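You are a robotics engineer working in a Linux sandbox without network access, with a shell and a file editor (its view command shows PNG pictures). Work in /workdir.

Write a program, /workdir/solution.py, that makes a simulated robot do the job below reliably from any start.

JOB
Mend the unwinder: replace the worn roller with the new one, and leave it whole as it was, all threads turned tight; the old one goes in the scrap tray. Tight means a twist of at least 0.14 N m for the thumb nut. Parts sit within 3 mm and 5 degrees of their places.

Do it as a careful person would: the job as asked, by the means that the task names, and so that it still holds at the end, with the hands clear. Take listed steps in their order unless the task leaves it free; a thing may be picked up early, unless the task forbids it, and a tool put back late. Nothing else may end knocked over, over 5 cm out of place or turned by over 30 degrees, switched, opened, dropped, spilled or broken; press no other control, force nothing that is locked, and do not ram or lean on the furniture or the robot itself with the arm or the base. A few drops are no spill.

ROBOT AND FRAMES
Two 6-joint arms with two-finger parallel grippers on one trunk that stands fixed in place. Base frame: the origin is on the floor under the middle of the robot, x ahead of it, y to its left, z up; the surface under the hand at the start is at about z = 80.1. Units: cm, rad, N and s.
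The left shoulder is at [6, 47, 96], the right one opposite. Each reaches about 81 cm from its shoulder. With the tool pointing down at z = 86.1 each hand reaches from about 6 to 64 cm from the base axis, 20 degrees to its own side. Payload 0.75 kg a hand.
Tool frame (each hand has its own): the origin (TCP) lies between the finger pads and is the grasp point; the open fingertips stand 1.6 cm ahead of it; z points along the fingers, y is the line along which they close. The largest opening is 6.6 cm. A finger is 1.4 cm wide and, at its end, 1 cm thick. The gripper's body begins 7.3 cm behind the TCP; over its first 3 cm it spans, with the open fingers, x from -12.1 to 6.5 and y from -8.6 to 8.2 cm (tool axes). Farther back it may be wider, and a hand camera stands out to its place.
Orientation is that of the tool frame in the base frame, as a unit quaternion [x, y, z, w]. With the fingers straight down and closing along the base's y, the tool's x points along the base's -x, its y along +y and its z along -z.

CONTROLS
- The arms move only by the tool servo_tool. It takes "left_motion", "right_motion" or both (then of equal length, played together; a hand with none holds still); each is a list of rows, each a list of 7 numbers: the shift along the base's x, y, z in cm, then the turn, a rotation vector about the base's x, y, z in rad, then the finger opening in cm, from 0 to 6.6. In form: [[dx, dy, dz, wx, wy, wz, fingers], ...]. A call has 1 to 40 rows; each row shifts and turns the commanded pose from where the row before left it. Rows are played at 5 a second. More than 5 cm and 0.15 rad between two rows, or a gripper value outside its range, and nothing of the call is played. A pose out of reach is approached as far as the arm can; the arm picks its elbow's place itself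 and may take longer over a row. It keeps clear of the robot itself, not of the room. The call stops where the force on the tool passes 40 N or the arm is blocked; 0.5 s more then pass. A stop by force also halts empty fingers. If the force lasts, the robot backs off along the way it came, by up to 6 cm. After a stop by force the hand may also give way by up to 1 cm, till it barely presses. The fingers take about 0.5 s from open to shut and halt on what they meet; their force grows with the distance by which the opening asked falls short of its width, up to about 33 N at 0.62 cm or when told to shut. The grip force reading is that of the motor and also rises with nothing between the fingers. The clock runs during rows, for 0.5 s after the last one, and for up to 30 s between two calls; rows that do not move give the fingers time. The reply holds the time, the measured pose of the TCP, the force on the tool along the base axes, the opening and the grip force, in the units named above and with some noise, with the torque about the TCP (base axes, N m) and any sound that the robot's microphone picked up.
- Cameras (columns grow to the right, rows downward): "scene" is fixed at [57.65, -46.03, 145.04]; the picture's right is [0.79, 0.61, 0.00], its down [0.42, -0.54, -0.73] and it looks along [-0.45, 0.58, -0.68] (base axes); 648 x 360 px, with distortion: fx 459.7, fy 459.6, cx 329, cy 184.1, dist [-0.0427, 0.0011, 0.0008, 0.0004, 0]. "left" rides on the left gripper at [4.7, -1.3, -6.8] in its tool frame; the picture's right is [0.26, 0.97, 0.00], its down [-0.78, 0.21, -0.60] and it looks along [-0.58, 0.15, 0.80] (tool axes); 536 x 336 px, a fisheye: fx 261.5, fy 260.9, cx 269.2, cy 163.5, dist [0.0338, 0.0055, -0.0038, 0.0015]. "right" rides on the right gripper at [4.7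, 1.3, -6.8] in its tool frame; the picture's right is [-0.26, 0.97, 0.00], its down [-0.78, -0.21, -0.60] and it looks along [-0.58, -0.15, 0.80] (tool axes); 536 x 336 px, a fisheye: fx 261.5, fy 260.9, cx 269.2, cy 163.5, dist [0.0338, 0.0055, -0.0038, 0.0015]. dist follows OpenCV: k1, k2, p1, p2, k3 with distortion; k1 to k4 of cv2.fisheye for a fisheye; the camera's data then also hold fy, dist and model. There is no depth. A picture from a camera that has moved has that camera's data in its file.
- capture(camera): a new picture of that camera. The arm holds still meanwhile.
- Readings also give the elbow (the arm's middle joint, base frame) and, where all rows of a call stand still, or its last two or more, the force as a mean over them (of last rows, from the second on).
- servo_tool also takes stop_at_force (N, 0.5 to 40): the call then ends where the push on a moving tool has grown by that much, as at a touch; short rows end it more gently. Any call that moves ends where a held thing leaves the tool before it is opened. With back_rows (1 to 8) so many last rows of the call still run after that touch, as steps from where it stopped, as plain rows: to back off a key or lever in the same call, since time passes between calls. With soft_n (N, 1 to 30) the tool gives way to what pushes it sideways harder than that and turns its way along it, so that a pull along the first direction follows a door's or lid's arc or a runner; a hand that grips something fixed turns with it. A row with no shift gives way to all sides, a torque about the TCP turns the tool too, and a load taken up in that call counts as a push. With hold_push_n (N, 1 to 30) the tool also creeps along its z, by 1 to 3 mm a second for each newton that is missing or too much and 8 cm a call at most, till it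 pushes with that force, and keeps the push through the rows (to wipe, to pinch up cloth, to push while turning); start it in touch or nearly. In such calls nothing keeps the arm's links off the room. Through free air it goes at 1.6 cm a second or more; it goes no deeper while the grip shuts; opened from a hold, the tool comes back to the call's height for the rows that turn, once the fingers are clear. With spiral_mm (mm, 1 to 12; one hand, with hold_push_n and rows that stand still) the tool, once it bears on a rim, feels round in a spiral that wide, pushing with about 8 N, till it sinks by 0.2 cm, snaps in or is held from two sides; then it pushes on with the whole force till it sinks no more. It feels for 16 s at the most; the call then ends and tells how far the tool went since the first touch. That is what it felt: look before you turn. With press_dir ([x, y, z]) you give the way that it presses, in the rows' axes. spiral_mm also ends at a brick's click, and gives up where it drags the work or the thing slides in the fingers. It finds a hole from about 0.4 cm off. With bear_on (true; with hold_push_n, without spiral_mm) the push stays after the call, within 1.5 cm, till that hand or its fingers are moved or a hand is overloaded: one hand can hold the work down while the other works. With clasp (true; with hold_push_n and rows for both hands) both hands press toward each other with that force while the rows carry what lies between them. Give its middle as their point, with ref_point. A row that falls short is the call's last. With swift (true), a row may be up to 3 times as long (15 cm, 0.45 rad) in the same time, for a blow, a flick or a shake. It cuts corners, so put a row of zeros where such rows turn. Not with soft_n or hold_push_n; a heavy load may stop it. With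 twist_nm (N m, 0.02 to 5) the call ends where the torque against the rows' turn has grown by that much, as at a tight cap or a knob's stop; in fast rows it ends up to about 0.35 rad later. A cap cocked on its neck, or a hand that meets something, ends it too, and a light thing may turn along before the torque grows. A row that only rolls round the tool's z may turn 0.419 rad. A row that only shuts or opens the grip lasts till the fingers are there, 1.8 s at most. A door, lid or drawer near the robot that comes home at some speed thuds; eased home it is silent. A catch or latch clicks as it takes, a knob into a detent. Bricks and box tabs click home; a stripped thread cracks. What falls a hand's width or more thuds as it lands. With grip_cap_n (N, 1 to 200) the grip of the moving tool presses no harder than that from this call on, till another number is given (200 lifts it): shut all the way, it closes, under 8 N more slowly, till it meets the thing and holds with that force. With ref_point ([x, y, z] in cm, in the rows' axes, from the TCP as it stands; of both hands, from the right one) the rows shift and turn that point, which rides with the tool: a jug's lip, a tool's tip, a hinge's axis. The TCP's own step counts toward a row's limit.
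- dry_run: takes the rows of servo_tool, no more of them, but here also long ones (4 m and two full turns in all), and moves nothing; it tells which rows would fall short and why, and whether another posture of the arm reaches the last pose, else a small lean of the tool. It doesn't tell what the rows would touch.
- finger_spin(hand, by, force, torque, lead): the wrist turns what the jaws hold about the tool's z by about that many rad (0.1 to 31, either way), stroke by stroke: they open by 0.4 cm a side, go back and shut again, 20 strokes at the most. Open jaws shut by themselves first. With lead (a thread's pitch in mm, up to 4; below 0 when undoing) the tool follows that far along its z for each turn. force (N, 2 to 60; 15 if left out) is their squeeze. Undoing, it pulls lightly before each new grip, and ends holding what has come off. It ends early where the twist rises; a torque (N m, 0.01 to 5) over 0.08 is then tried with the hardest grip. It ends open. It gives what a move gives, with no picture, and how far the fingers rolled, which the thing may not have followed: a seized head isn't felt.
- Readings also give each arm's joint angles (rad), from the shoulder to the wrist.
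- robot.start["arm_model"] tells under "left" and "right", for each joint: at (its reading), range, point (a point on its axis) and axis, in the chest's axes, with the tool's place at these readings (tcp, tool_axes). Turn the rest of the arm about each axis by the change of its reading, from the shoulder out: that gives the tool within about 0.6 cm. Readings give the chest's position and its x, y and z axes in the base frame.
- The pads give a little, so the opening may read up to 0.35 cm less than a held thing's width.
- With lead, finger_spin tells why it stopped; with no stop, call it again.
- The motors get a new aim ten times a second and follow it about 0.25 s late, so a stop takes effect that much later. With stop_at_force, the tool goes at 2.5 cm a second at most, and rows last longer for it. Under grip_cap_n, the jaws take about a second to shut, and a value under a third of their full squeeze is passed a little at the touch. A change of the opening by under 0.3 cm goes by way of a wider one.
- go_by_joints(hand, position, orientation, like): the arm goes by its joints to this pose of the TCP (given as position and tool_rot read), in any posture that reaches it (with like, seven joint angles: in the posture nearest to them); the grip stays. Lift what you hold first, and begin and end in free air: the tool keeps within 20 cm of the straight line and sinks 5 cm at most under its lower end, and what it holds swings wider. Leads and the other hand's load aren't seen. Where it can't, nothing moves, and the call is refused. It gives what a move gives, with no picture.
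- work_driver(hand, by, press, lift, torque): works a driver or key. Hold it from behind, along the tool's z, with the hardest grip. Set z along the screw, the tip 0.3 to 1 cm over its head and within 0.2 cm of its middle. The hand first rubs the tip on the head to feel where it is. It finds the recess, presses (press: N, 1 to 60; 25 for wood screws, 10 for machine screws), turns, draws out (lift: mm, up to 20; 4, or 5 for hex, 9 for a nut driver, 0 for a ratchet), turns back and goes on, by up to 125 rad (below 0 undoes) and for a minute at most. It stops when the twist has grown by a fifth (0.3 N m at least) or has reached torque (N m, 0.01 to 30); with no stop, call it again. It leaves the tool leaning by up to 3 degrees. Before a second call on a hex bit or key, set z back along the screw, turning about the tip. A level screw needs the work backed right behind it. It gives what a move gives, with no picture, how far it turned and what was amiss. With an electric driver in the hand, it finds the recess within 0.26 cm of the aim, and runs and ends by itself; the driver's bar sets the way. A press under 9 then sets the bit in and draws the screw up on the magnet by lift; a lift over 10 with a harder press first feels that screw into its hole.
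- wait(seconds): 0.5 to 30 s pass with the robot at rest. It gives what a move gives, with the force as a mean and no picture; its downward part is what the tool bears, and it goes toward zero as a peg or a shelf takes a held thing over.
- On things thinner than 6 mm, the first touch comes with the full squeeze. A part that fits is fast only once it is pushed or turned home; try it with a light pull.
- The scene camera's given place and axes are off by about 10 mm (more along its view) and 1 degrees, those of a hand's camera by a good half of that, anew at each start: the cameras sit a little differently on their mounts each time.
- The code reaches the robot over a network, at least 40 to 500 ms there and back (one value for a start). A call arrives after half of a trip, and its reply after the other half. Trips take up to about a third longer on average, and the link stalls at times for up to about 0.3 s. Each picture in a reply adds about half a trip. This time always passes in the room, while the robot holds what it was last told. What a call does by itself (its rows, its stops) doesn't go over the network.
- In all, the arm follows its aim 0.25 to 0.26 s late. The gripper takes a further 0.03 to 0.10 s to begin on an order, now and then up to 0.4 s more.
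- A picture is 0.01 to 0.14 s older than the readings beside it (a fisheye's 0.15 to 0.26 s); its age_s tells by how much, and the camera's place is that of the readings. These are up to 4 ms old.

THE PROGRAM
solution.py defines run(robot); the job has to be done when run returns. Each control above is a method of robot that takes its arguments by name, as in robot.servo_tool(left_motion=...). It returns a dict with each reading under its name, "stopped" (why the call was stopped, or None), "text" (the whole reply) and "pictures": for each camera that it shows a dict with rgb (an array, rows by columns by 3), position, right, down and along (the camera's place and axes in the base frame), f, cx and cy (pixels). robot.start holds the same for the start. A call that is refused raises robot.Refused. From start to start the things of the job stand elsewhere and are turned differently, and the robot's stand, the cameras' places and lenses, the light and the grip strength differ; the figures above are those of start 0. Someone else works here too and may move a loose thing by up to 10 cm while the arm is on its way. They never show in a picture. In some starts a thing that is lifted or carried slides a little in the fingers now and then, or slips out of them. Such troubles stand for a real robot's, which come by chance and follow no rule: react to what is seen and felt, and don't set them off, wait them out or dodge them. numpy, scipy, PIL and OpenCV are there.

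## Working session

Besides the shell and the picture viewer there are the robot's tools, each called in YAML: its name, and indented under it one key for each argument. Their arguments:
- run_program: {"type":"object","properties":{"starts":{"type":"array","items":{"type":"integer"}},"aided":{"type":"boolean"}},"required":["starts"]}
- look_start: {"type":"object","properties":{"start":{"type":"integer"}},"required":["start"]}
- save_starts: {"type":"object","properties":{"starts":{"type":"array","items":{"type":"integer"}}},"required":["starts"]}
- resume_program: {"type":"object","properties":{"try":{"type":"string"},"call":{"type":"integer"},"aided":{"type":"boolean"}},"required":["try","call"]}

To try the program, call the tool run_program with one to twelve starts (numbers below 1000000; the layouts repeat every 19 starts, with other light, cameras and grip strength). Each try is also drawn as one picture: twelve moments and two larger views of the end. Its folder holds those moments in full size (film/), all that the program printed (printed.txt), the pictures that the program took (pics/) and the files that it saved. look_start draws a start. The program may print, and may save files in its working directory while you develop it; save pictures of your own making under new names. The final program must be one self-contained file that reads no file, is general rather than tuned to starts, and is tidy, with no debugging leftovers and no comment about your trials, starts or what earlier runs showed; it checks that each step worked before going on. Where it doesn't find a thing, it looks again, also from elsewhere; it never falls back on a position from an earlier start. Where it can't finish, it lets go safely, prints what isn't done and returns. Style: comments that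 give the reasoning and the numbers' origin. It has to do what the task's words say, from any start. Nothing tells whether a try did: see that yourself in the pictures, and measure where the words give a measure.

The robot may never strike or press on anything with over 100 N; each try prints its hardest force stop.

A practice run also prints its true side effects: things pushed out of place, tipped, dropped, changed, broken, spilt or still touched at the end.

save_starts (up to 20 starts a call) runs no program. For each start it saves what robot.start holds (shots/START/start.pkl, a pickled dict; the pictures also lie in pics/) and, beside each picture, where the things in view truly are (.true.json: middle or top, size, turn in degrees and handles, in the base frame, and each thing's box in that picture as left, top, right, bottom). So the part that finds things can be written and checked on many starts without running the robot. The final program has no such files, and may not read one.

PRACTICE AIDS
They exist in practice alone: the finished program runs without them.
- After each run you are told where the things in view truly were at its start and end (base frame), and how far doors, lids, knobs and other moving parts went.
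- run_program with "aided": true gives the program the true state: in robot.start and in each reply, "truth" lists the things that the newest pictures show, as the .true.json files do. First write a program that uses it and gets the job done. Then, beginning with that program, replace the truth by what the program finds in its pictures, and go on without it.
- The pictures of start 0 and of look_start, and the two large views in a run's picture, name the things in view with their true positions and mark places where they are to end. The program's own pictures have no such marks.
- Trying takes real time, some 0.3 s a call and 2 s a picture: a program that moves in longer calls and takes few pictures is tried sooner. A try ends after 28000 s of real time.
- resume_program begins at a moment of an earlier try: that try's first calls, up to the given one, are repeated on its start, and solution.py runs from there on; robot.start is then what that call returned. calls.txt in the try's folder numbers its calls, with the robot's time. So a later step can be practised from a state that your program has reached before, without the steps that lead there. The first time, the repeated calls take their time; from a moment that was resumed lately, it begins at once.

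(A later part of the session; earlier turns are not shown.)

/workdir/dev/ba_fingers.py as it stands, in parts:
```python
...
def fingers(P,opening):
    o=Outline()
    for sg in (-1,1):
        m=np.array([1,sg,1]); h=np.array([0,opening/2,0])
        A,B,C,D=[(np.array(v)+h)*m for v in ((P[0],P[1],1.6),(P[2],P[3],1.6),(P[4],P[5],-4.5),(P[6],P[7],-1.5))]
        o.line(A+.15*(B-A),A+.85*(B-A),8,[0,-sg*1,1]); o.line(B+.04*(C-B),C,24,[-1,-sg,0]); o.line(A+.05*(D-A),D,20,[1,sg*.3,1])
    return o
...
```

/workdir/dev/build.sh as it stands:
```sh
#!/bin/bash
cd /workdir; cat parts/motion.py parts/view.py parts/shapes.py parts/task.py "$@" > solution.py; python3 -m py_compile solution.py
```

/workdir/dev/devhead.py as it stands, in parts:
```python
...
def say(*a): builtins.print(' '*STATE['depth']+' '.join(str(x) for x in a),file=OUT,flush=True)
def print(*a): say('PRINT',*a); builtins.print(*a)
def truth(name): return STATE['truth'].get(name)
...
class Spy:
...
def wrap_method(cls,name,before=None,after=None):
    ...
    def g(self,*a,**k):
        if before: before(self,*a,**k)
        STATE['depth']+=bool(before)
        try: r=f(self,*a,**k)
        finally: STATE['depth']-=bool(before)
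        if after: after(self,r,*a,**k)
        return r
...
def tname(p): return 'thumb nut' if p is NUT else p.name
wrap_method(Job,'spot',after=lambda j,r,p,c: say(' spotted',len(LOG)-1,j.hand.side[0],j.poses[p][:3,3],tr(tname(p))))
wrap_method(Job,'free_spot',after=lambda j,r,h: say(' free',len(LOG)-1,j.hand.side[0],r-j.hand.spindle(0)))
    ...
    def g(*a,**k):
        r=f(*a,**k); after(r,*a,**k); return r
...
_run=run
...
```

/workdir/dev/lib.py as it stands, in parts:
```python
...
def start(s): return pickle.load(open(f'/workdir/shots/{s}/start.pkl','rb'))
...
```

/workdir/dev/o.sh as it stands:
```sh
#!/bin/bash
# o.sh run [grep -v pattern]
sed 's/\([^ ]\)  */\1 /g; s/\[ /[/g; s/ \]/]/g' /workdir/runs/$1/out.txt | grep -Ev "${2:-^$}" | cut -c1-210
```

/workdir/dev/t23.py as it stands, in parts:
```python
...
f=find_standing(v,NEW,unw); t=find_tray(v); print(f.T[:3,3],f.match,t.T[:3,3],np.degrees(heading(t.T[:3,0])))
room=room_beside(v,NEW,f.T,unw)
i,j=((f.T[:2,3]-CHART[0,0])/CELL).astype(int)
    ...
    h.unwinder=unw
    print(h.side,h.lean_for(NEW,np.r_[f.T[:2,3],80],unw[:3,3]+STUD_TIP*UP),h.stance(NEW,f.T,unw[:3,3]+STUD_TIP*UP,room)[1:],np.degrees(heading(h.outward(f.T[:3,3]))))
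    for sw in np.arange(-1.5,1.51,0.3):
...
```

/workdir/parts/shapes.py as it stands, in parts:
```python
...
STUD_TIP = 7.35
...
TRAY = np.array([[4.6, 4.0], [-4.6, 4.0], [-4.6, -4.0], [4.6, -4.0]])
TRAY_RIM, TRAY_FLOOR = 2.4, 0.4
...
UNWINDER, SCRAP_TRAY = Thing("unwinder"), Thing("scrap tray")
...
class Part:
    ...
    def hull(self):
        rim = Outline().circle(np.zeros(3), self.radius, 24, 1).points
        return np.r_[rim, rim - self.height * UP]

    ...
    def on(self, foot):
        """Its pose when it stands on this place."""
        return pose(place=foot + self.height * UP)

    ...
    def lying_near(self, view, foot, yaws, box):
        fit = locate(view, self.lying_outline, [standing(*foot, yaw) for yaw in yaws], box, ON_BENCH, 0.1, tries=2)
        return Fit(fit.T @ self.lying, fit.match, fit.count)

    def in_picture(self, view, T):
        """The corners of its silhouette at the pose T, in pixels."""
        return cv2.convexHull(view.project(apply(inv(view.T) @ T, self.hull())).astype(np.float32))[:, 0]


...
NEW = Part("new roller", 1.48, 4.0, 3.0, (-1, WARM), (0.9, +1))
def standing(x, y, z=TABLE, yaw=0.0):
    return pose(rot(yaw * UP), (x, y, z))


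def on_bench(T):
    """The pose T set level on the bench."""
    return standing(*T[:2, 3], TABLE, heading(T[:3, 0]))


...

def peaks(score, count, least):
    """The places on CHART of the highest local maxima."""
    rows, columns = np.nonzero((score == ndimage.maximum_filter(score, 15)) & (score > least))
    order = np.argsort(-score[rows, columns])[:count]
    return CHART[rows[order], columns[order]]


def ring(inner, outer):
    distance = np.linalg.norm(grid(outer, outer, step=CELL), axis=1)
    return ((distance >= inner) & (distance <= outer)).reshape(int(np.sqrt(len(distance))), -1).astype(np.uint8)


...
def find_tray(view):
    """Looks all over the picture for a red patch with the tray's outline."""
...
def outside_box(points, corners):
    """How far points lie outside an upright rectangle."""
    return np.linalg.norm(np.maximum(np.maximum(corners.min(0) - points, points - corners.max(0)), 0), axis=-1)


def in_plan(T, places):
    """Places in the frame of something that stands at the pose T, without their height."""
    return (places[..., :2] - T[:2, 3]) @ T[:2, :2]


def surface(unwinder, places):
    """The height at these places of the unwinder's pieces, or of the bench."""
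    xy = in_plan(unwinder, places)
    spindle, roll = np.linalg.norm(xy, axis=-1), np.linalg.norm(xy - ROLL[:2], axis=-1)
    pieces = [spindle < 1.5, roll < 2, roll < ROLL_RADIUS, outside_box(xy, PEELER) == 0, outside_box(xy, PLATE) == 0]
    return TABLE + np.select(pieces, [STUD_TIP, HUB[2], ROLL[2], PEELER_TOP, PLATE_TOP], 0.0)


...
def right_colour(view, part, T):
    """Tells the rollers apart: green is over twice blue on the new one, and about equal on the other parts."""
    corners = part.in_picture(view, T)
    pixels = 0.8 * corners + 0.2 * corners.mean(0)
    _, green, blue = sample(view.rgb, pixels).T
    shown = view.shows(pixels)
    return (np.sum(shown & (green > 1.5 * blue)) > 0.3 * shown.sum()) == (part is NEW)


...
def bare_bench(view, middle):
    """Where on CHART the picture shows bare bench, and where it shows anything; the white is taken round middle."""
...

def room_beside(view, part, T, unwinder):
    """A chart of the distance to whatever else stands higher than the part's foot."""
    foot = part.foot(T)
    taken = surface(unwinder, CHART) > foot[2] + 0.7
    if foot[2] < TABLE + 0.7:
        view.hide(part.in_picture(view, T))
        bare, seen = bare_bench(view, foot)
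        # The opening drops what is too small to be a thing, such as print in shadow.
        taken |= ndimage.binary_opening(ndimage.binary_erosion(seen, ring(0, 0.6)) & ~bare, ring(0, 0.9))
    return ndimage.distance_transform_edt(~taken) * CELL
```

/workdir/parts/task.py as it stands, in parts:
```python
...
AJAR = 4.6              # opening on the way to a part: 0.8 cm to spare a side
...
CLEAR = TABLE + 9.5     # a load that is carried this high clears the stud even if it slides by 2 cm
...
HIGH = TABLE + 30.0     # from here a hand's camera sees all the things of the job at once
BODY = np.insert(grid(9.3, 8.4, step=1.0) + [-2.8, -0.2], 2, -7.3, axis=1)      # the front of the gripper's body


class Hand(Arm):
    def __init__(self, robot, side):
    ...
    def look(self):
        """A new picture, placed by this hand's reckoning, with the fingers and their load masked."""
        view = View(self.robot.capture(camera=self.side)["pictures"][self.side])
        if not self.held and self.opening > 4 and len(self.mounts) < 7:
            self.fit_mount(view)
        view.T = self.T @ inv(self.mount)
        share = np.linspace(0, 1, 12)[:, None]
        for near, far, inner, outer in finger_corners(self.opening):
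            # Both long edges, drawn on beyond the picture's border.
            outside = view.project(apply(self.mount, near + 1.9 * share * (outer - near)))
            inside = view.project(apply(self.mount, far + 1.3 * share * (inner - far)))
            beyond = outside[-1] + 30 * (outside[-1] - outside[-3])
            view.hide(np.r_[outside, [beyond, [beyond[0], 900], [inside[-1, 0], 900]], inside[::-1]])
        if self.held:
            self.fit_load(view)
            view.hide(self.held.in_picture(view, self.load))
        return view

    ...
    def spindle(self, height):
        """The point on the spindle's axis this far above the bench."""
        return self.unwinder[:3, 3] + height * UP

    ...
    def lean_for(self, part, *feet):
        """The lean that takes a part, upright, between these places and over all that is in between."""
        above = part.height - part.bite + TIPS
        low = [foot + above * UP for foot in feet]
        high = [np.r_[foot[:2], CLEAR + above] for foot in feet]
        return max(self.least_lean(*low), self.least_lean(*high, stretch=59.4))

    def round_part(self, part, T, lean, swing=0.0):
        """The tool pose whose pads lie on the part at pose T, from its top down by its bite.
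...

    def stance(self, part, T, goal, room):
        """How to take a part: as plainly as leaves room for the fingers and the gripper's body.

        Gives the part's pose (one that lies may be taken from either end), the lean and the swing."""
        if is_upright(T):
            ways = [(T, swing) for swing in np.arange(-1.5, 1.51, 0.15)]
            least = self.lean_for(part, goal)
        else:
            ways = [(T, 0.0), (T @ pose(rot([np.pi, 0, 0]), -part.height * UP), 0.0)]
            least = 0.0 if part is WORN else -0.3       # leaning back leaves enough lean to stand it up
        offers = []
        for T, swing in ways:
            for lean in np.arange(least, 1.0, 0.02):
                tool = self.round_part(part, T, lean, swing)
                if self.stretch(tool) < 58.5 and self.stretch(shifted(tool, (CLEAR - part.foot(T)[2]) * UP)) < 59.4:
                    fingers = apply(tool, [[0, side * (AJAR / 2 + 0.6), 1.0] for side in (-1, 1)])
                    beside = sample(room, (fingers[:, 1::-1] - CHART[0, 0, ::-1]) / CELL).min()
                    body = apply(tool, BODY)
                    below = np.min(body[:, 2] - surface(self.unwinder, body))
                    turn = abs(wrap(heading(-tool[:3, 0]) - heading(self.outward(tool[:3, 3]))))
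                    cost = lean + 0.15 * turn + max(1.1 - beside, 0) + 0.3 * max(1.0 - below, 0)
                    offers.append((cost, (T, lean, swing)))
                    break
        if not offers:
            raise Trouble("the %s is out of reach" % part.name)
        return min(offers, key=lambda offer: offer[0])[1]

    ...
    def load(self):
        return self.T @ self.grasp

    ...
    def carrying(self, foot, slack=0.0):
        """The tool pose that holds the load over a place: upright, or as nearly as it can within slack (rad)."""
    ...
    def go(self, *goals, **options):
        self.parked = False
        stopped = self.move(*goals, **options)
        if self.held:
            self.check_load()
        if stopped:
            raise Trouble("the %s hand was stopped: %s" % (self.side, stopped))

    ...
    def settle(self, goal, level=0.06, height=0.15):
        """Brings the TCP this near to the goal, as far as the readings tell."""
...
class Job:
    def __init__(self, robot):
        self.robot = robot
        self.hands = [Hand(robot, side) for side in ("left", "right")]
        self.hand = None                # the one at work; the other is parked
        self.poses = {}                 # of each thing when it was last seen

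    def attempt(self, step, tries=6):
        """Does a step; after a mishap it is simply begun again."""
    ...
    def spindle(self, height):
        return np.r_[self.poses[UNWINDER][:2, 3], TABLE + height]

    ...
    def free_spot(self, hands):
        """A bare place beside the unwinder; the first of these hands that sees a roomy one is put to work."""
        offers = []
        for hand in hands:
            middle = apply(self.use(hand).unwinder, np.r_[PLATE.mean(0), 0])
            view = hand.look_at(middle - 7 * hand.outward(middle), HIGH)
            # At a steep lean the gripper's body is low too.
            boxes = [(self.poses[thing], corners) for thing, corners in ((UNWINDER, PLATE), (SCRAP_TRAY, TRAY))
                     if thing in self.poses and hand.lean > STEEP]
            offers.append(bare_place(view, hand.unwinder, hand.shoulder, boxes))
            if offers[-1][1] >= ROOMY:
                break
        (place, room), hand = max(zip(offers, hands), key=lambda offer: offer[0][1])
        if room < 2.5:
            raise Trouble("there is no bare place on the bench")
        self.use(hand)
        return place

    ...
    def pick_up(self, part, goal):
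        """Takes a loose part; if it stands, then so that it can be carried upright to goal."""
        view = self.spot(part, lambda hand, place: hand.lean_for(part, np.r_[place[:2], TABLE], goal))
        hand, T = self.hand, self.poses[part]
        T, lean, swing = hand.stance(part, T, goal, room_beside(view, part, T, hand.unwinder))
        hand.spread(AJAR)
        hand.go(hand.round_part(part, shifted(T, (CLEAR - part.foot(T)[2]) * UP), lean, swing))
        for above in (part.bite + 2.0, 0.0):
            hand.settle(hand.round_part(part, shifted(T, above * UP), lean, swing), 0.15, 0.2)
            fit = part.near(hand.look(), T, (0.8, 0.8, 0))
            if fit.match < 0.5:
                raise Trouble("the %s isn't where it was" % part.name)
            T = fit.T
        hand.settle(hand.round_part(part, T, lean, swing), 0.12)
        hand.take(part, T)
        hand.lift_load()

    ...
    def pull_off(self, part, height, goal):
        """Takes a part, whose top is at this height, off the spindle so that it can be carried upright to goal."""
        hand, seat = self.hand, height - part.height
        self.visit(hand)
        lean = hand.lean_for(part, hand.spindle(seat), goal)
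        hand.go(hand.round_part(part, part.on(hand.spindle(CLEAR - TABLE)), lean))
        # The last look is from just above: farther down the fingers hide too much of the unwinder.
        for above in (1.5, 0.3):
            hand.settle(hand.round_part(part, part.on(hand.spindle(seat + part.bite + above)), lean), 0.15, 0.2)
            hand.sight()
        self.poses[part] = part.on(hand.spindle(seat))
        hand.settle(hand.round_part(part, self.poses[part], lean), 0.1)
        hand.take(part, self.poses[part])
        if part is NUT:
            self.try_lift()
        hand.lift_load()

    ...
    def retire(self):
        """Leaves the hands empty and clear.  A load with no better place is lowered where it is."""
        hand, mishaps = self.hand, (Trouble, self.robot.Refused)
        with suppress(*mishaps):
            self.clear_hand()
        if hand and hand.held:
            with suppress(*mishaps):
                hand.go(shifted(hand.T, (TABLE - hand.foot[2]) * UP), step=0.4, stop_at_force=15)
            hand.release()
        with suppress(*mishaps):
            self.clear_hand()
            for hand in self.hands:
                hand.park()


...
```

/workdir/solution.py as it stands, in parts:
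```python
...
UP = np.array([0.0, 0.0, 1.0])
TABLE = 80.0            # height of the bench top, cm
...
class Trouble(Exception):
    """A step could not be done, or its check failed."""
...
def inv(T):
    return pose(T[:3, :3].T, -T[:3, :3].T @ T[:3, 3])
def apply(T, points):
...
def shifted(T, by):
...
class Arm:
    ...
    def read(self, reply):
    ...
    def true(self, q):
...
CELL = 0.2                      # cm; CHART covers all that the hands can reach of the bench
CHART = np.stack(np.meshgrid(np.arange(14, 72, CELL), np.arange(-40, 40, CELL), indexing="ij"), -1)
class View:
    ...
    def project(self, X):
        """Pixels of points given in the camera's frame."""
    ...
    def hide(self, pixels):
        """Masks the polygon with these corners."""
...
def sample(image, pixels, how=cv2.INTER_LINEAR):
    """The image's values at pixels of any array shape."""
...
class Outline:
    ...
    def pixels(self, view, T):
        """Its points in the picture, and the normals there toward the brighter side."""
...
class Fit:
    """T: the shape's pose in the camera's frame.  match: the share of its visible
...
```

View /workdir/view/a.png

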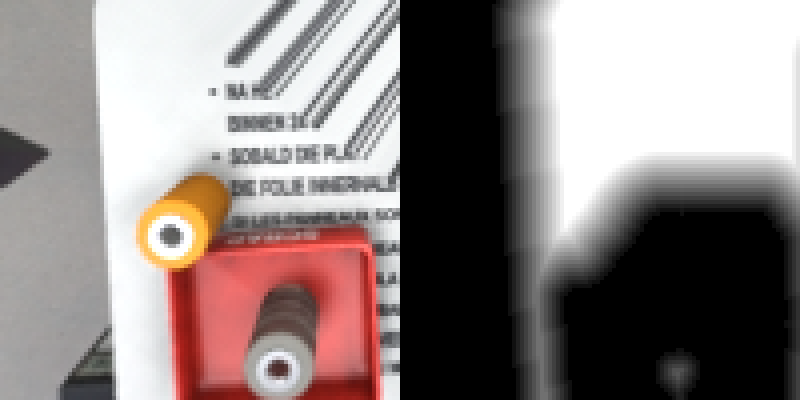

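```bash
cd /workdir; cp -r parts dev/parts_v4; python3 - <<'EOF'
p='parts/shapes.py'; s=open(p).read()
a=s.index('def room_beside(')
s=s[:a]+'''def room_beside(view, part, T, unwinder, tray, bumps):
    """Two charts of the distance to what stands higher than the part's foot.

    One is of what is known exactly: the unwinder, the tray and the places where a finger was held up.
    The other is of all else that the picture shows; shadows and the bench's edge get into that too."""
    foot = part.foot(T)
    known, other = surface(unwinder, CHART) > foot[2] + 0.7, np.zeros(CHART.shape[:2], bool)
    for place in bumps:
        known |= np.linalg.norm(CHART - place[:2], axis=2) < CELL
    if foot[2] < TABLE + 0.7:
        known |= outside_box(in_plan(tray, CHART), TRAY) == 0
        view.hide(part.in_picture(view, T))
        view.hide(in_picture(view, tray, [(x, y, z) for x, y in TRAY for z in (0, TRAY_RIM)]))
        bare, seen = bare_bench(view, foot)
        # The opening drops what is too small to be a thing, such as print in shadow.
        other = ndimage.binary_opening(ndimage.binary_erosion(seen, ring(0, 0.6)) & ~bare, ring(0, 0.9))
    return [ndimage.distance_transform_edt(~taken) * CELL for taken in (known, known | other)]
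'''
s=s.replace('''    def in_picture(self, view, T):
        """The corners of its silhouette at the pose T, in pixels."""
        return cv2.convexHull(view.project(apply(inv(view.T) @ T, self.hull())).astype(np.float32))[:, 0]
''','').replace('''        return Fit(fit.T @ self.lying, fit.match, fit.count)



''','''        return Fit(fit.T @ self.lying, fit.match, fit.count)


''')
s=s.replace('''def peaks(score''','''def in_picture(view, T, hull):
    """The corners, in pixels, of the silhouette of a body with these hull points at the pose T."""
    return cv2.convexHull(view.project(apply(inv(view.T) @ T, hull)).astype(np.float32))[:, 0]


def peaks(score''')
s=s.replace('part.in_picture(view, T)','in_picture(view, T, part.hull())')
open(p,'w').write(s)

p='parts/task.py'; s=open(p).read()
s=s.replace('self.held.in_picture(view, self.load)','in_picture(view, self.load, self.held.hull())')
s=s.replace('''# the front of the gripper's body
''','''# the front of the gripper's body
# Two discs of 0.65 cm radius cover the end of each finger when the hand is AJAR.
FINGER_ENDS = np.array([[x, side * (AJAR / 2 + 0.6), 1.0] for side in (-1, 1) for x in (-0.1, 0.7)])
''')
s=s.replace('''    def stance(self, part, T, goal, room):''','''    def stance(self, part, T, goal, rooms):''')
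s=s.replace('''                    fingers = apply(tool, [[0, side * (AJAR / 2 + 0.6), 1.0] for side in (-1, 1)])
                    beside = sample(room, (fingers[:, 1::-1] - CHART[0, 0, ::-1]) / CELL).min()
''','''                    fingers = (apply(tool, FINGER_ENDS)[:, 1::-1] - CHART[0, 0, ::-1]) / CELL
                    cramped = sum(max(1.15 - sample(room, fingers).min(), 0) for room in rooms)     # 0.5 cm to spare
''')
s=s.replace('''cost = lean + 0.15 * turn + max(1.1 - beside, 0) + 0.3''','''cost = lean + 0.15 * turn + cramped + 0.3''')
s=s.replace('''        self.poses = {}                 # of each thing when it was last seen
''','''        self.poses = {}                 # of each thing when it was last seen
        self.bumps = []                 # where the fingers were when something held them up
''')
s=s.replace('''        hand, T = self.hand, self.poses[part]
        T, lean, swing = hand.stance(part, T, goal, room_beside(view, part, T, hand.unwinder))
''','''        hand, T, tray = self.hand, self.poses[part], find_tray(view)
        tray = on_bench(tray.T if tray else self.poses[SCRAP_TRAY])
        T, lean, swing = hand.stance(part, T, goal, room_beside(view, part, T, hand.unwinder, tray, self.bumps))
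''')
s=s.replace('''            hand.settle(hand.round_part(part, shifted(T, above * UP), lean, swing), 0.15, 0.2)
''','''            tool = hand.round_part(part, shifted(T, above * UP), lean, swing)
            hand.go(tool, step=1.0)
            # A finger on the tray's rim stops 1.4 cm short; pressing on would tip the tray.
            if hand.T[2, 3] > tool[2, 3] + 0.9:
                self.bumps += list(apply(hand.T, FINGER_ENDS))
                raise Trouble("a finger is held up beside the %s" % part.name)
            hand.settle(tool, 0.15, 0.2)
''')
open(p,'w').write(s)
EOF
dev/build.sh; diff dev/parts_v4/task.py parts/task.py | grep -c '^>' ; grep -n in_picture solution.py
cat > dev/t24.py <<'EOF'
# exact-geometry study: finger clearance for parts moved anywhere within 10 cm
import sys,pickle,json,glob; sys.path.insert(0,'/workdir')
import numpy as np
from solution import *
np.set_printoptions(precision=2,suppress=True,linewidth=200)
class R: pass
rng=np.random.default_rng(0); res=[]
for L in range(19):
    r=R(); r.start=pickle.load(open(f'shots/{L}/start.pkl','rb'))
    hands=[Hand(r,s) for s in ('left','right')]
    tr={}
    for f in glob.glob(f'shots/{L}/pics/*.true.json'):
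        d=json.load(open(f)); d=d if isinstance(d,list) else d.get('things',d.get('truth'))
        for t in d:
            if 'centre' in t: tr[t['name']]=t
    unw=standing(*tr['worn roller']['centre'][:2]); tray=standing(*tr['scrap tray']['centre'][:2],80,np.radians(tr['scrap tray']['yaw']))
    known=(surface(unw,CHART)>80.7)|(outside_box(in_plan(tray,CHART),TRAY)==0)
    room=ndimage.distance_transform_edt(~known)*CELL
    at=lambda p: sample(room,(np.atleast_2d(p)[:,1::-1]-CHART[0,0,::-1])/CELL)
    goal=unw[:3,3]+STUD_TIP*UP; n=0
    while n<40:
        a=rng.uniform(0,6.28); p=np.array(tr['new roller']['centre'][:2])+rng.uniform(4,10)*np.array([np.cos(a),np.sin(a)])
        if at(p)[0]<1.75: continue
        n+=1
        if at(p)[0]>4.3: res.append((L,*p,9,9,0,0)); continue
        T=NEW.on(np.r_[p,80]); out=[]
        for h in sorted(hands,key=lambda h:h.lean_for(NEW,np.r_[p,80],goal)):
            h.unwinder=unw
            try: _,lean,swing=h.stance(NEW,T,goal,[room,room]); out.append((at(apply(h.round_part(NEW,T,lean,swing),FINGER_ENDS)).min()-0.65,lean))
            except Trouble: out.append((-1,1))
            if out[0][0]>0.3: out.append((9,0)); break
        res.append((L,*p,out[0][0],out[1][0],out[0][1],out[1][1]))
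res=np.array(res); print(len(res),'near',(res[:,3]<9).mean(),'clear<0.3',(res[:,3]<0.3).mean(),'<0',(res[:,3]<0).mean(),'both<0.3',((res[:,3]<0.3)&(res[:,4]<0.3)).mean(),'lean>0.7',(res[:,5]>0.7).mean())
print(res[res[:,3]<0.3])
EOF
export OMP_NUM_THREADS=1; time python3 dev/t24.py | head -40
```

```text
18
683:def in_picture(view, T, hull):
786:    corners = in_picture(view, T, part.hull())
872:        view.hide(in_picture(view, T, part.hull()))
873:        view.hide(in_picture(view, tray, [(x, y, z) for x, y in TRAY for z in (0, TRAY_RIM)]))
939:            view.hide(in_picture(view, self.load, self.held.hull()))
760 near 0.2789473684210526 clear<0.3 0.0013157894736842105 <0 0.0 both<0.3 0.0013157894736842105 lean>0.7 0.0
[[ 0.   38.21 -0.31  0.28  0.28  0.    0.02]]
real	0m43.396s
user	0m35.454s
sys	0m8.863s
```

```bash
cd /workdir; sed -i 's/room=room_beside(v,NEW,f.T,unw)/rooms=room_beside(v,NEW,f.T,unw,on_bench(t.T),[]); room=rooms[1]/; s/STUD_TIP\*UP,room)/STUD_TIP*UP,rooms)/' dev/t23.py; python3 dev/t23.py | head -13
cat >> dev/devhead.py <<'EOF'
def _stance(h,r,p,T,goal,rooms):
    f=(apply(h.round_part(p,*r),FINGER_ENDS)[:,1::-1]-CHART[0,0,::-1])/CELL
    say(' rooms',[round(float(sample(x,f).min()),2) for x in rooms])
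wrap_method(Hand,'stance',after=_stance)
_go=Hand.go
def go(h,*g,**k):
    _go(h,*g,**k)
    if k.get('step')==1.0 and not h.held and g[-1][2,3]<86: say(' short',round(h.T[2,3]-g[-1][2,3],2))
Hand.go=go
EOF
dev/build.sh dev/devhead.py
```

```text
[array([ 6.02, 47.01, 96.01]), array([  6.  , -46.99,  96.01])]
[42.57 -3.5  83.77] 0.9487179487179487 [47.75  0.5  79.94] 93.15957569475873
left 0.26 (np.float64(0.56), np.float64(1.0499999999999985)) -54.105294549244
   -1.2 0.96 [4.28 1.52]
   -0.9 0.42 [4.33 0.46]
   -0.6 0.32 [4.33 0.  ]
   -0.3 0.28 [4.07 0.  ]
   0.0 0.26 [3.39 0.  ]
   0.3 0.28 [2.67 0.  ]
   0.6 0.32 [2.25 0.19]
   0.9 0.42 [2.16 0.79]
   1.2 0.96 [1.95 1.27]
right 0.54 (np.float64(0.54), np.float64(-0.1500000000000008)) 49.940246722051846
```

run_program:
  starts: [223,206,216,202,203,137,138,143]
  aided: true

```text
start 223: the program ran to its end; ended at 332 s after 146 calls; force stops 0; side effects: none; picture: runs/034_start223/film.png
truly, at the start (base frame, cm): new roller middle [35.4, 0.2, 82.0], turned 19.0 degrees; thumb nut middle [39.2, 11.7, 86.8], turned -90.0 degrees; worn roller middle [39.2, 11.7, 84.0], turned -90.0 degrees; scrap tray top [48.0, 1.0, 80.4], turned -90.0 degrees; scrap tray middle [48.0, 1.0, 81.2], turned -90.0 degrees; unwinder middle [41.0, 16.5, 83.7], turned -90.0 degrees; reagent reservoir middle [62.0, 1.5, 81.5], turned -94.0 degrees; read button middle [58.2, 14.8, 81.4], slid to -0.0 (shut 0.0, open 0.4); wash bottle middle [73.5, -2.4, 90.5], turned 110.0 degrees
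truly, at the end (base frame, cm): new roller middle [35.4, 0.2, 82.0], turned 19.0 degrees; thumb nut middle [36.4, 29.5, 80.7], turned 138.0 degrees; worn roller middle [42.7, 30.0, 82.0], turned -71.0 degrees; scrap tray top [48.0, 1.0, 80.4], turned -90.0 degrees; unwinder middle [41.0, 16.4, 83.7], turned -90.0 degrees; read button middle [58.2, 14.8, 81.4], slid to -0.0 (shut 0.0, open 0.4)
truly, parts that move: read button slides from 0 (shut) to 4 (open) mm: -0 at the start, -0 to -0 on the way, -0 at the end; shaker power switch turns from 0 (shut) to 60 (open) degrees: 0 at the start, 0 to 0 on the way, 0 at the end; shaker speed dial turns from 0 (shut) to 300 (open) degrees: 0 at the start, 0 to 0 on the way, 0 at the end; labeller power switch turns from 0 (shut) to 60 (open) degrees: 60 at the start, 60 to 60 on the way, 60 at the end; shaker platform turns from 0 (shut) to 360 (open) degrees: 0 at the start, 0 to 0 on the way, 0 at the end
Giving up (<lambda>() missing 1 required positional argument: 'c'). Not done: putting the worn roller in the scrap tray; fitting the new roller; doing the thumb nut up tight; the last check.

start 206: the program ran to its end; ended at 342 s after 181 calls; force stops 0; side effects: none; picture: runs/034_start206/film.png
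truly, at the start (base frame, cm): new roller middle [39.7, -15.3, 82.0], turned -109.0 degrees; thumb nut middle [44.2, -3.3, 86.8], turned -90.0 degrees; worn roller middle [44.2, -3.3, 84.0], turned -90.0 degrees; scrap tray top [53.0, -14.0, 80.4], turned -90.0 degrees; unwinder middle [46.0, 1.5, 83.7], turned -90.0 degrees; read button middle [63.2, -0.2, 81.4], slid to -0.0 (shut 0.0, open 0.4); scrap tray middle [53.0, -14.0, 81.2], turned -90.0 degrees
truly, at the end (base frame, cm): new roller middle [39.7, -15.3, 82.0], turned -109.0 degrees; thumb nut middle [43.4, 14.1, 80.7], turned 114.0 degrees; worn roller middle [44.6, -11.4, 82.0], turned -97.0 degrees; scrap tray top [53.0, -14.0, 80.4], turned -90.0 degrees; scrap tray middle [53.0, -14.0, 81.2], turned -90.0 degrees; unwinder middle [45.8, 1.3, 83.7], turned -92.0 degrees
truly, parts that move: read button slides from 0 (shut) to 4 (open) mm: -0 at the start, -0 to -0 on the way, -0 at the end; shaker power switch turns from 0 (shut) to 60 (open) degrees: 0 at the start, 0 to 0 on the way, 0 at the end; shaker speed dial turns from 0 (shut) to 300 (open) degrees: 0 at the start, 0 to 0 on the way, 0 at the end; labeller power switch turns from 0 (shut) to 60 (open) degrees: 60 at the start, 60 to 60 on the way, 60 at the end; shaker platform turns from 0 (shut) to 360 (open) degrees: 0 at the start, 0 to 0 on the way, 0 at the end; shaker eccentric turns from 0 (shut) to 360 (open) degrees: -0 at the start, -0 to -0 on the way, -0 at the end
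Giving up (<lambda>() missing 1 required positional argument: 'c'). Not done: putting the worn roller in the scrap tray; fitting the new roller; doing the thumb nut up tight; the last check.

start 216: the program ran to its end; ended at 339 s after 173 calls; force stops 0; side effects: none; picture: runs/034_start216/film.png
truly, at the start (base frame, cm): new roller middle [34.1, -16.2, 82.0], turned -134.0 degrees; thumb nut middle [34.2, -8.3, 86.8], turned -90.0 degrees; worn roller middle [34.2, -8.3, 84.0], turned -90.0 degrees; scrap tray top [43.0, -19.0, 80.4], turned -90.0 degrees; unwinder middle [36.0, -3.5, 83.7], turned -90.0 degrees; scrap tray middle [43.0, -19.0, 81.2], turned -90.0 degrees; read button middle [53.2, -5.2, 81.4], slid to -0.0 (shut 0.0, open 0.4); reagent reservoir middle [57.0, -18.5, 81.5], turned -94.0 degrees; well plate lid middle [57.0, 28.8, 81.7], turned -93.0 degrees; six-well plate middle [57.0, 28.8, 81.0], turned -93.0 degrees; wash bottle middle [68.5, -22.4, 90.5], turned 110.0 degrees; shaker power switch middle [72.4, -3.2, 86.1], turned to 0.0 degrees (shut 0.0, open 60.0); lab beaker middle [74.5, 6.5, 84.7], turned -90.0 degrees; twelve-well plate middle [71.8, 19.0, 81.0], turned -89.0 degrees
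truly, at the end (base frame, cm): new roller middle [34.1, -16.2, 82.0], turned -134.0 degrees; thumb nut middle [33.9, 9.4, 80.7], turned 77.0 degrees; worn roller middle [47.9, -9.0, 82.0], turned -101.0 degrees; scrap tray top [43.0, -19.0, 80.4], turned -90.0 degrees; scrap tray middle [43.0, -19.0, 81.2], turned -90.0 degrees; unwinder middle [36.0, -3.5, 83.7], turned -90.0 degrees; well plate lid middle [57.0, 28.8, 81.7], turned -93.0 degrees; labeller power switch middle [57.8, 39.9, 83.9], turned to 60.0 degrees (shut 0.0, open 60.0); six-well plate middle [57.0, 28.8, 81.0], turned -93.0 degrees; reagent reservoir middle [57.0, -18.5, 81.5], turned -94.0 degrees
truly, parts that move: read button slides from 0 (shut) to 4 (open) mm: -0 at the start, -0 to -0 on the way, -0 at the end; shaker power switch turns from 0 (shut) to 60 (open) degrees: 0 at the start, 0 to 0 on the way, 0 at the end; labeller power switch turns from 0 (shut) to 60 (open) degrees: 60 at the start, 60 to 60 on the way, 60 at the end; shaker speed dial turns from 0 (shut) to 300 (open) degrees: 0 at the start, 0 to 0 on the way, 0 at the end; shaker platform turns from 0 (shut) to 360 (open) degrees: 0 at the start, 0 to 0 on the way, 0 at the end
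Giving up (<lambda>() missing 1 required positional argument: 'c'). Not done: putting the worn roller in the scrap tray; fitting the new roller; doing the thumb nut up tight; the last check.

start 202: the program ran to its end; ended at 296 s after 159 calls; force stops 0; side effects: none; picture: runs/034_start202/film.png
truly, at the start (base frame, cm): new roller middle [57.8, 11.2, 82.0], turned -165.0 degrees; thumb nut middle [44.2, 6.7, 86.8], turned -90.0 degrees; worn roller middle [44.2, 6.7, 84.0], turned -90.0 degrees; scrap tray top [44.9, -6.1, 80.4], turned -47.0 degrees; scrap tray middle [44.9, -6.1, 81.2], turned -47.0 degrees; unwinder middle [46.0, 11.5, 83.7], turned -90.0 degrees
truly, at the end (base frame, cm): new roller middle [57.8, 11.2, 82.0], turned -165.0 degrees; thumb nut middle [42.6, 24.6, 80.7], turned 134.0 degrees; worn roller middle [49.7, 24.5, 82.0], turned -71.0 degrees; scrap tray top [44.9, -6.1, 80.4], turned -47.0 degrees; unwinder middle [45.9, 11.4, 83.7], turned -90.0 degrees; scrap tray middle [44.9, -6.1, 81.2], turned -47.0 degrees
truly, parts that move: read button slides from 0 (shut) to 4 (open) mm: -0 at the start, -0 to -0 on the way, -0 at the end; shaker power switch turns from 0 (shut) to 60 (open) degrees: 0 at the start, 0 to 0 on the way, 0 at the end; shaker speed dial turns from 0 (shut) to 300 (open) degrees: 0 at the start, 0 to 0 on the way, 0 at the end; labeller power switch turns from 0 (shut) to 60 (open) degrees: 60 at the start, 60 to 60 on the way, 60 at the end
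Giving up (<lambda>() missing 1 required positional argument: 'c'). Not done: putting the worn roller in the scrap tray; fitting the new roller; doing the thumb nut up tight; the last check.

start 203: the program ran to its end; ended at 321 s after 183 calls; force stops 0; side effects: none; picture: runs/034_start203/film.png
truly, at the start (base frame, cm): new roller middle [24.8, -10.1, 82.0], turned -14.0 degrees; thumb nut middle [29.2, 1.7, 86.8], turned -90.0 degrees; worn roller middle [29.2, 1.7, 84.0], turned -90.0 degrees; scrap tray top [38.0, -9.0, 80.4], turned -90.0 degrees; unwinder middle [31.0, 6.5, 83.7], turned -90.0 degrees; scrap tray middle [38.0, -9.0, 81.2], turned -90.0 degrees; read button middle [48.2, 4.8, 81.4], slid to -0.0 (shut 0.0, open 0.4); reagent reservoir middle [52.0, -8.5, 81.5], turned -94.0 degrees; wash bottle middle [63.5, -12.4, 90.5], turned 110.0 degrees; shaker power switch middle [67.4, 6.8, 86.1], turned to 0.0 degrees (shut 0.0, open 60.0)
truly, at the end (base frame, cm): new roller middle [24.8, -10.1, 82.0], turned -14.0 degrees; thumb nut middle [29.0, 19.8, 80.7], turned 122.0 degrees; worn roller middle [29.0, -5.3, 82.0], turned -97.0 degrees; scrap tray top [38.0, -9.0, 80.4], turned -90.0 degrees; unwinder middle [31.0, 6.5, 83.7], turned -90.0 degrees; scrap tray middle [38.0, -9.0, 81.2], turned -90.0 degrees; well plate lid middle [52.0, 38.8, 81.7], turned -93.0 degrees; six-well plate middle [52.0, 38.8, 81.0], turned -93.0 degrees; read button middle [48.2, 4.8, 81.4], slid to -0.0 (shut 0.0, open 0.4); reagent reservoir middle [52.0, -8.5, 81.5], turned -94.0 degrees
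truly, parts that move: read button slides from 0 (shut) to 4 (open) mm: -0 at the start, -0 to -0 on the way, -0 at the end; shaker power switch turns from 0 (shut) to 60 (open) degrees: 0 at the start, 0 to 0 on the way, 0 at the end; shaker speed dial turns from 0 (shut) to 300 (open) degrees: 0 at the start, 0 to 0 on the way, 0 at the end; labeller power switch turns from 0 (shut) to 60 (open) degrees: 60 at the start, 60 to 60 on the way, 60 at the end; shaker platform turns from 0 (shut) to 360 (open) degrees: 0 at the start, 0 to 0 on the way, 0 at the end
Giving up (<lambda>() missing 1 required positional argument: 'c'). Not done: putting the worn roller in the scrap tray; fitting the new roller; doing the thumb nut up tight; the last check.

start 137: the program ran to its end; ended at 334 s after 150 calls; force stops 0; side effects: roller worn was dropped, not set down; picture: runs/034_start137/film.png
truly, at the start (base frame, cm): new roller middle [34.2, -0.2, 82.0], turned -178.0 degrees; thumb nut middle [39.2, 6.7, 86.8], turned -90.0 degrees; worn roller middle [39.2, 6.7, 84.0], turned -90.0 degrees; scrap tray top [43.8, -7.4, 80.4], turned -86.0 degrees; unwinder middle [41.0, 11.5, 83.7], turned -90.0 degrees; scrap tray middle [43.8, -7.4, 81.2], turned -86.0 degrees; read button middle [58.2, 9.8, 81.4], slid to -0.0 (shut 0.0, open 0.4); reagent reservoir middle [62.0, -3.5, 81.5], turned -94.0 degrees; well plate lid middle [62.0, 43.8, 81.7], turned -93.0 degrees; six-well plate middle [62.0, 43.8, 81.0], turned -93.0 degrees; wash bottle middle [73.5, -7.4, 90.5], turned 110.0 degrees; shaker power switch middle [77.4, 11.8, 86.1], turned to 0.0 degrees (shut 0.0, open 60.0)
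truly, at the end (base frame, cm): new roller middle [34.2, -0.2, 82.0], turned -178.0 degrees; thumb nut middle [37.8, 24.3, 80.7], turned 129.0 degrees; worn roller middle [22.9, 0.9, 6.6], turned -90.0 degrees; scrap tray top [43.8, -7.4, 80.4], turned -86.0 degrees; unwinder middle [41.0, 11.4, 83.7], turned -90.0 degrees; scrap tray middle [43.8, -7.4, 81.2], turned -86.0 degrees
truly, parts that move: read button slides from 0 (shut) to 4 (open) mm: -0 at the start, -0 to -0 on the way, -0 at the end; shaker power switch turns from 0 (shut) to 60 (open) degrees: 0 at the start, 0 to 0 on the way, 0 at the end; shaker speed dial turns from 0 (shut) to 300 (open) degrees: 0 at the start, 0 to 0 on the way, 0 at the end; labeller power switch turns from 0 (shut) to 60 (open) degrees: 60 at the start, 60 to 60 on the way, 60 at the end
Giving up (<lambda>() missing 1 required positional argument: 'c'). Not done: putting the worn roller in the scrap tray; fitting the new roller; doing the thumb nut up tight; the last check.

start 138: the program ran to its end; ended at 335 s after 170 calls; force stops 0; side effects: none; picture: runs/034_start138/film.png
truly, at the start (base frame, cm): new roller middle [38.1, -3.2, 82.0], turned -170.0 degrees; thumb nut middle [39.2, 6.7, 86.8], turned -90.0 degrees; worn roller middle [39.2, 6.7, 84.0], turned -90.0 degrees; scrap tray top [48.0, -4.0, 80.4], turned -90.0 degrees; unwinder middle [41.0, 11.5, 83.7], turned -90.0 degrees; scrap tray middle [48.0, -4.0, 81.2], turned -90.0 degrees; read button middle [58.2, 9.8, 81.4], slid to -0.0 (shut 0.0, open 0.4); reagent reservoir middle [62.0, -3.5, 81.5], turned -94.0 degrees; well plate lid middle [62.0, 43.8, 81.7], turned -93.0 degrees; six-well plate middle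 [62.0, 43.8, 81.0], turned -93.0 degrees; wash bottle middle [73.5, -7.4, 90.5], turned 110.0 degrees; shaker power switch middle [77.4, 11.8, 86.1], turned to 0.0 degrees (shut 0.0, open 60.0)
truly, at the end (base frame, cm): new roller middle [38.1, -3.2, 82.0], turned -170.0 degrees; thumb nut middle [38.0, 24.9, 80.7], turned 131.0 degrees; worn roller middle [35.0, 1.3, 82.0], turned -90.0 degrees; scrap tray top [48.0, -4.0, 80.4], turned -90.0 degrees; unwinder middle [40.9, 11.5, 83.7], turned -91.0 degrees; scrap tray middle [48.0, -4.0, 81.2], turned -90.0 degrees; well plate lid middle [62.0, 43.8, 81.7], turned -93.0 degrees
truly, parts that move: read button slides from 0 (shut) to 4 (open) mm: -0 at the start, -0 to -0 on the way, -0 at the end; shaker power switch turns from 0 (shut) to 60 (open) degrees: 0 at the start, 0 to 0 on the way, 0 at the end; shaker speed dial turns from 0 (shut) to 300 (open) degrees: 0 at the start, 0 to 0 on the way, 0 at the end; labeller power switch turns from 0 (shut) to 60 (open) degrees: 60 at the start, 60 to 60 on the way, 60 at the end; shaker platform turns from 0 (shut) to 360 (open) degrees: 0 at the start, 0 to 0 on the way, 0 at the end; shaker eccentric turns from 0 (shut) to 360 (open) degrees: -0 at the start, -0 to -0 on the way, -0 at the end
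Giving up (<lambda>() missing 1 required positional argument: 'c'). Not done: putting the worn roller in the scrap tray; fitting the new roller; doing the thumb nut up tight; the last check.

start 143: the program ran to its end; ended at 360 s after 174 calls; force stops 0; side effects: none; picture: runs/034_start143/film.png
truly, at the start (base frame, cm): new roller middle [31.0, -8.9, 82.0], turned -125.0 degrees; thumb nut middle [34.2, 1.7, 86.8], turned -90.0 degrees; worn roller middle [34.2, 1.7, 84.0], turned -90.0 degrees; scrap tray top [40.9, -8.1, 80.4], turned -19.0 degrees; unwinder middle [36.0, 6.5, 83.7], turned -90.0 degrees; scrap tray middle [40.9, -8.1, 81.2], turned -19.0 degrees; read button middle [53.2, 4.8, 81.4], slid to -0.0 (shut 0.0, open 0.4); reagent reservoir middle [57.0, -8.5, 81.5], turned -94.0 degrees
truly, at the end (base frame, cm): new roller middle [31.0, -8.9, 82.0], turned -125.0 degrees; thumb nut middle [32.2, 20.0, 80.7], turned 119.0 degrees; worn roller middle [32.0, -4.2, 82.0], turned -92.0 degrees; scrap tray top [40.9, -8.1, 80.4], turned -19.0 degrees; unwinder middle [35.9, 6.5, 83.7], turned -90.0 degrees; scrap tray middle [40.9, -8.1, 81.2], turned -19.0 degrees; well plate lid middle [57.0, 38.8, 81.7], turned -93.0 degrees; six-well plate middle [57.0, 38.8, 81.0], turned -93.0 degrees; labeller power switch middle [57.8, 49.9, 83.9], turned to 60.0 degrees (shut 0.0, open 60.0)
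truly, parts that move: read button slides from 0 (shut) to 4 (open) mm: -0 at the start, -0 to -0 on the way, -0 at the end; labeller power switch turns from 0 (shut) to 60 (open) degrees: 60 at the start, 60 to 60 on the way, 60 at the end; shaker power switch turns from 0 (shut) to 60 (open) degrees: 0 at the start, 0 to 0 on the way, 0 at the end; shaker speed dial turns from 0 (shut) to 300 (open) degrees: 0 at the start, 0 to 0 on the way, 0 at the end
Giving up (<lambda>() missing 1 required positional argument: 'c'). Not done: putting the worn roller in the scrap tray; fitting the new roller; doing the thumb nut up tight; the last check.
```

```bash
cd /workdir; sed -i "s/wrap_method(Job,'spot',after=lambda j,r,p,c:/wrap_method(Job,'spot',after=lambda j,r,p,*c:/" dev/devhead.py; dev/o.sh 034_start137 | tail -28 | cut -c1-170; cat dev/see.py | head -30
```

```text
  lastfit (1.0, 50)
   > lower [37.8 24.4 80.] n 108 t 235.9
> worn_to_tray n 113 t 251.5
 > spot scrap tray n 113 t 251.5
  sight 23 n 118 r (0.89, 162) [39.25 6.32] tilt [-1.7 0.6] lift 0.37 tcp [-4.28 -2.19 17.11] st 56.9 
  spotted 24 r [44.26 -8.46 80.13] ([43.8, -7.4, 81.2], -86.0, 0)
 > pull_off worn roller 6.0 [44.26 -8.46 80.] n 121 t 273.8
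  > visit right n 121 t 273.8
   sight 25 n 124 r (0.86, 137) [39.33 6.42] tilt [-1.8 0.6] lift 0.32 tcp [-2.63 -2.43 12.37] st 57.5 
  sight 26 n 127 r (0.93, 97) [39.21 6.44] tilt [-2.1 0.4] lift 0.14 tcp [0.15 -0.09 9.04] st 58.5 
  sight 27 n 129 r (0.9, 99) [39.25 6.4] tilt [-2.2 0.4] lift 0.0 tcp [0.05 0.12 7.73] st 58.4 
   short -0.26
  grip worn roller 2.92
  look 28 grasp [-0.45 -0.02 -1.15] lean 0.301 fit (0.78, 59) true ([39.2, 6.7, 84.0], -90.0, 0)
  look 29 grasp [-0.5 -0.04 -1.09] lean 0.291 fit (0.8, 60) true ([39.2, 6.5, 91.3], -90.0, 1)
 > put_in_tray n 138 t 304.4
  > spot scrap tray n 138 t 304.4
   look 30 grasp [-0.48 -0.02 -1.14] lean 0.283 fit (0.82, 60) true ([37.8, -7.2, 93.6], -103.0, 0)
PRINT Giving up (<lambda>() missing 1 required positional argument: 'c'). Not done: putting the worn roller in the scrap tray; fitting the new roller; doing the thumb nut
> retire n 141 t 310.7
 look 31 grasp [-0.47 -0.02 -1.15] lean 0.283 fit (0.82, 60) true ([37.8, -7.2, 93.7], -103.0, 0)
 > free_spot n 143 t 314.2
  look 32 grasp [-0.51 -0.03 -1.08] lean 0.294 fit (0.98, 59) true ([23.0, 1.0, 109.3], -90.0, 0)
   bare 32 (array([39.8, -1.2, 80.]), np.float64(2.0))
    !! call 147 stopped: stopped in row 6 (right hand): the force on the tool changed by as much as was asked; the commanded pose now lies on the row's line, as far along
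    ** moved worn roller [23.0, 0.9, 109.6] -> [22.9, 0.9, 6.6] tilt 0 call 149
    !! call 149 heard: thud
END 150 333.6 {'thumb nut': ([37.8, 24.3, 80.7], 129.0, 0), 'new roller': ([34.2, -0.2, 82.0], -178.0, 0), 'worn roller': ([22.9, 0.9, 6.6], -90.0, 0), 'scrap tray': ([43
import sys
exec(open('/workdir/dev/lib.py').read())
run=sys.argv[1]; L=log(run); ims=[]; idx=[int(a) for a in sys.argv[2:]]
for i in idx:
    e=L[i]; v=view_of(e); im=img(v)
    if e['side']!='scene': im[cv2.morphologyEx(v.hidden,cv2.MORPH_GRADIENT,np.ones((2,2)))>0]=(255,128,0)
    ims.append(im)
mont(ims,2 if len(ims)<5 else 3,'/workdir/view/a.png',idx)
```

```bash
cd /workdir; python3 - <<'EOF'
p='parts/task.py'; s=open(p).read()
def rep(a,b):
    global s
    assert s.count(a)==1,a
    s=s.replace(a,b)
rep('''        self.bumps = []  ''','''        self.refuge = None              # a place that is free for the load: where it stood, or where it is bound
        self.bumps = []  ''')
rep('''        if room < 2.5:
            raise Trouble("there is no bare place on the bench")
''','''        if room < 2.5 and hand.held:
            return self.refuge
        if room < 2.5:
            raise Trouble("there is no bare place on the bench")
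''')
rep('''        hand.settle(hand.round_part(part, T, lean, swing), 0.12)
''','''        hand.settle(hand.round_part(part, T, lean, swing), 0.12)
        self.refuge = np.r_[part.foot(T)[:2], surface(hand.unwinder, part.foot(T))]
''')
rep('''        self.poses[part] = part.on(hand.spindle(seat))
''','''        self.poses[part], self.refuge = part.on(hand.spindle(seat)), goal
''')
rep('''        """Leaves the hands empty and clear.  A load with no better place is lowered where it is."""''','''        """Leaves the hands empty and clear.  A load that can't be put down by sight goes to its refuge."""''')
rep('''                hand.go(shifted(hand.T, (TABLE - hand.foot[2]) * UP), step=0.4, stop_at_force=15)
''','''                hand.go(*[hand.carrying(np.r_[self.refuge[:2], z], 1.0) for z in (CLEAR, self.refuge[2])], step=1.0)
''')
open(p,'w').write(s)
EOF
cat > dev/fail.py <<'EOF'
def _boom(*a,**k): raise ValueError('forced')
def _tb(*a,**k): raise Trouble('forced')
def main(robot):
    x=truth('worn roller')['centre'][0]
    if x>38: Job.put_in_tray=_boom          # 137: no bare place -> refuge = tray
    else:                                   # last resort with the new roller in hand
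        def put_on(j,h): Job.free_spot=_tb; raise ValueError('forced')
        Job.put_on=put_on
    _run(robot)
EOF
dev/build.sh dev/devhead.py dev/fail.py
```

```text
(no output)
```

run_program:
  starts: [137,143]
  aided: true

```text
start 137: the program ran to its end; ended at 351 s after 153 calls; force stops 0; side effects: none; picture: runs/035_start137/film.png
truly, at the start (base frame, cm): new roller middle [34.2, -0.2, 82.0], turned -178.0 degrees; thumb nut middle [39.2, 6.7, 86.8], turned -90.0 degrees; worn roller middle [39.2, 6.7, 84.0], turned -90.0 degrees; scrap tray top [43.8, -7.4, 80.4], turned -86.0 degrees; unwinder middle [41.0, 11.5, 83.7], turned -90.0 degrees; scrap tray middle [43.8, -7.4, 81.2], turned -86.0 degrees; read button middle [58.2, 9.8, 81.4], slid to -0.0 (shut 0.0, open 0.4); reagent reservoir middle [62.0, -3.5, 81.5], turned -94.0 degrees; well plate lid middle [62.0, 43.8, 81.7], turned -93.0 degrees; six-well plate middle [62.0, 43.8, 81.0], turned -93.0 degrees; wash bottle middle [73.5, -7.4, 90.5], turned 110.0 degrees; shaker power switch middle [77.4, 11.8, 86.1], turned to 0.0 degrees (shut 0.0, open 60.0)
truly, at the end (base frame, cm): new roller middle [34.2, -0.2, 82.0], turned -178.0 degrees; thumb nut middle [39.2, 24.6, 80.7], turned 131.0 degrees; worn roller middle [43.6, -7.9, 82.4], turned -101.0 degrees; scrap tray top [44.1, -7.1, 80.4], turned -86.0 degrees; unwinder middle [41.0, 11.4, 83.7], turned -90.0 degrees; scrap tray middle [44.1, -7.1, 81.2], turned -86.0 degrees
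truly, parts that move: read button slides from 0 (shut) to 4 (open) mm: -0 at the start, -0 to -0 on the way, -0 at the end; shaker power switch turns from 0 (shut) to 60 (open) degrees: 0 at the start, 0 to 0 on the way, 0 at the end; shaker speed dial turns from 0 (shut) to 300 (open) degrees: 0 at the start, 0 to 0 on the way, 0 at the end; labeller power switch turns from 0 (shut) to 60 (open) degrees: 60 at the start, 60 to 60 on the way, 60 at the end; shaker platform turns from 0 (shut) to 360 (open) degrees: 0 at the start, 0 to 0 on the way, 0 at the end
Giving up (forced). Not done: putting the worn roller in the scrap tray; fitting the new roller; doing the thumb nut up tight; the last check.

start 143: the program ran to its end; ended at 411 s after 198 calls; force stops 0; side effects: none; picture: runs/035_start143/film.png
truly, at the start (base frame, cm): new roller middle [31.0, -8.9, 82.0], turned -125.0 degrees; thumb nut middle [34.2, 1.7, 86.8], turned -90.0 degrees; worn roller middle [34.2, 1.7, 84.0], turned -90.0 degrees; scrap tray top [40.9, -8.1, 80.4], turned -19.0 degrees; unwinder middle [36.0, 6.5, 83.7], turned -90.0 degrees; scrap tray middle [40.9, -8.1, 81.2], turned -19.0 degrees; read button middle [53.2, 4.8, 81.4], slid to -0.0 (shut 0.0, open 0.4); reagent reservoir middle [57.0, -8.5, 81.5], turned -94.0 degrees
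truly, at the end (base frame, cm): new roller middle [31.0, -8.9, 82.0], turned -125.0 degrees; thumb nut middle [32.4, 19.9, 80.7], turned 115.0 degrees; worn roller middle [40.5, -7.9, 82.4], turned -102.0 degrees; scrap tray top [41.0, -8.0, 80.4], turned -19.0 degrees; unwinder middle [35.9, 6.5, 83.7], turned -90.0 degrees; scrap tray middle [41.0, -8.0, 81.2], turned -19.0 degrees; well plate lid middle [57.0, 38.8, 81.7], turned -93.0 degrees; six-well plate middle [57.0, 38.8, 81.0], turned -93.0 degrees; labeller power switch middle [57.8, 49.9, 83.9], turned to 60.0 degrees (shut 0.0, open 60.0)
truly, parts that move: read button slides from 0 (shut) to 4 (open) mm: -0 at the start, -0 to -0 on the way, -0 at the end; labeller power switch turns from 0 (shut) to 60 (open) degrees: 60 at the start, 60 to 60 on the way, 60 at the end; shaker power switch turns from 0 (shut) to 60 (open) degrees: 0 at the start, 0 to 0 on the way, 0 at the end; shaker speed dial turns from 0 (shut) to 300 (open) degrees: 0 at the start, 0 to 0 on the way, 0 at the end; shaker platform turns from 0 (shut) to 360 (open) degrees: 0 at the start, 0 to 0 on the way, 0 at the end
Giving up (forced). Not done: fitting the new roller; doing the thumb nut up tight; the last check.
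```

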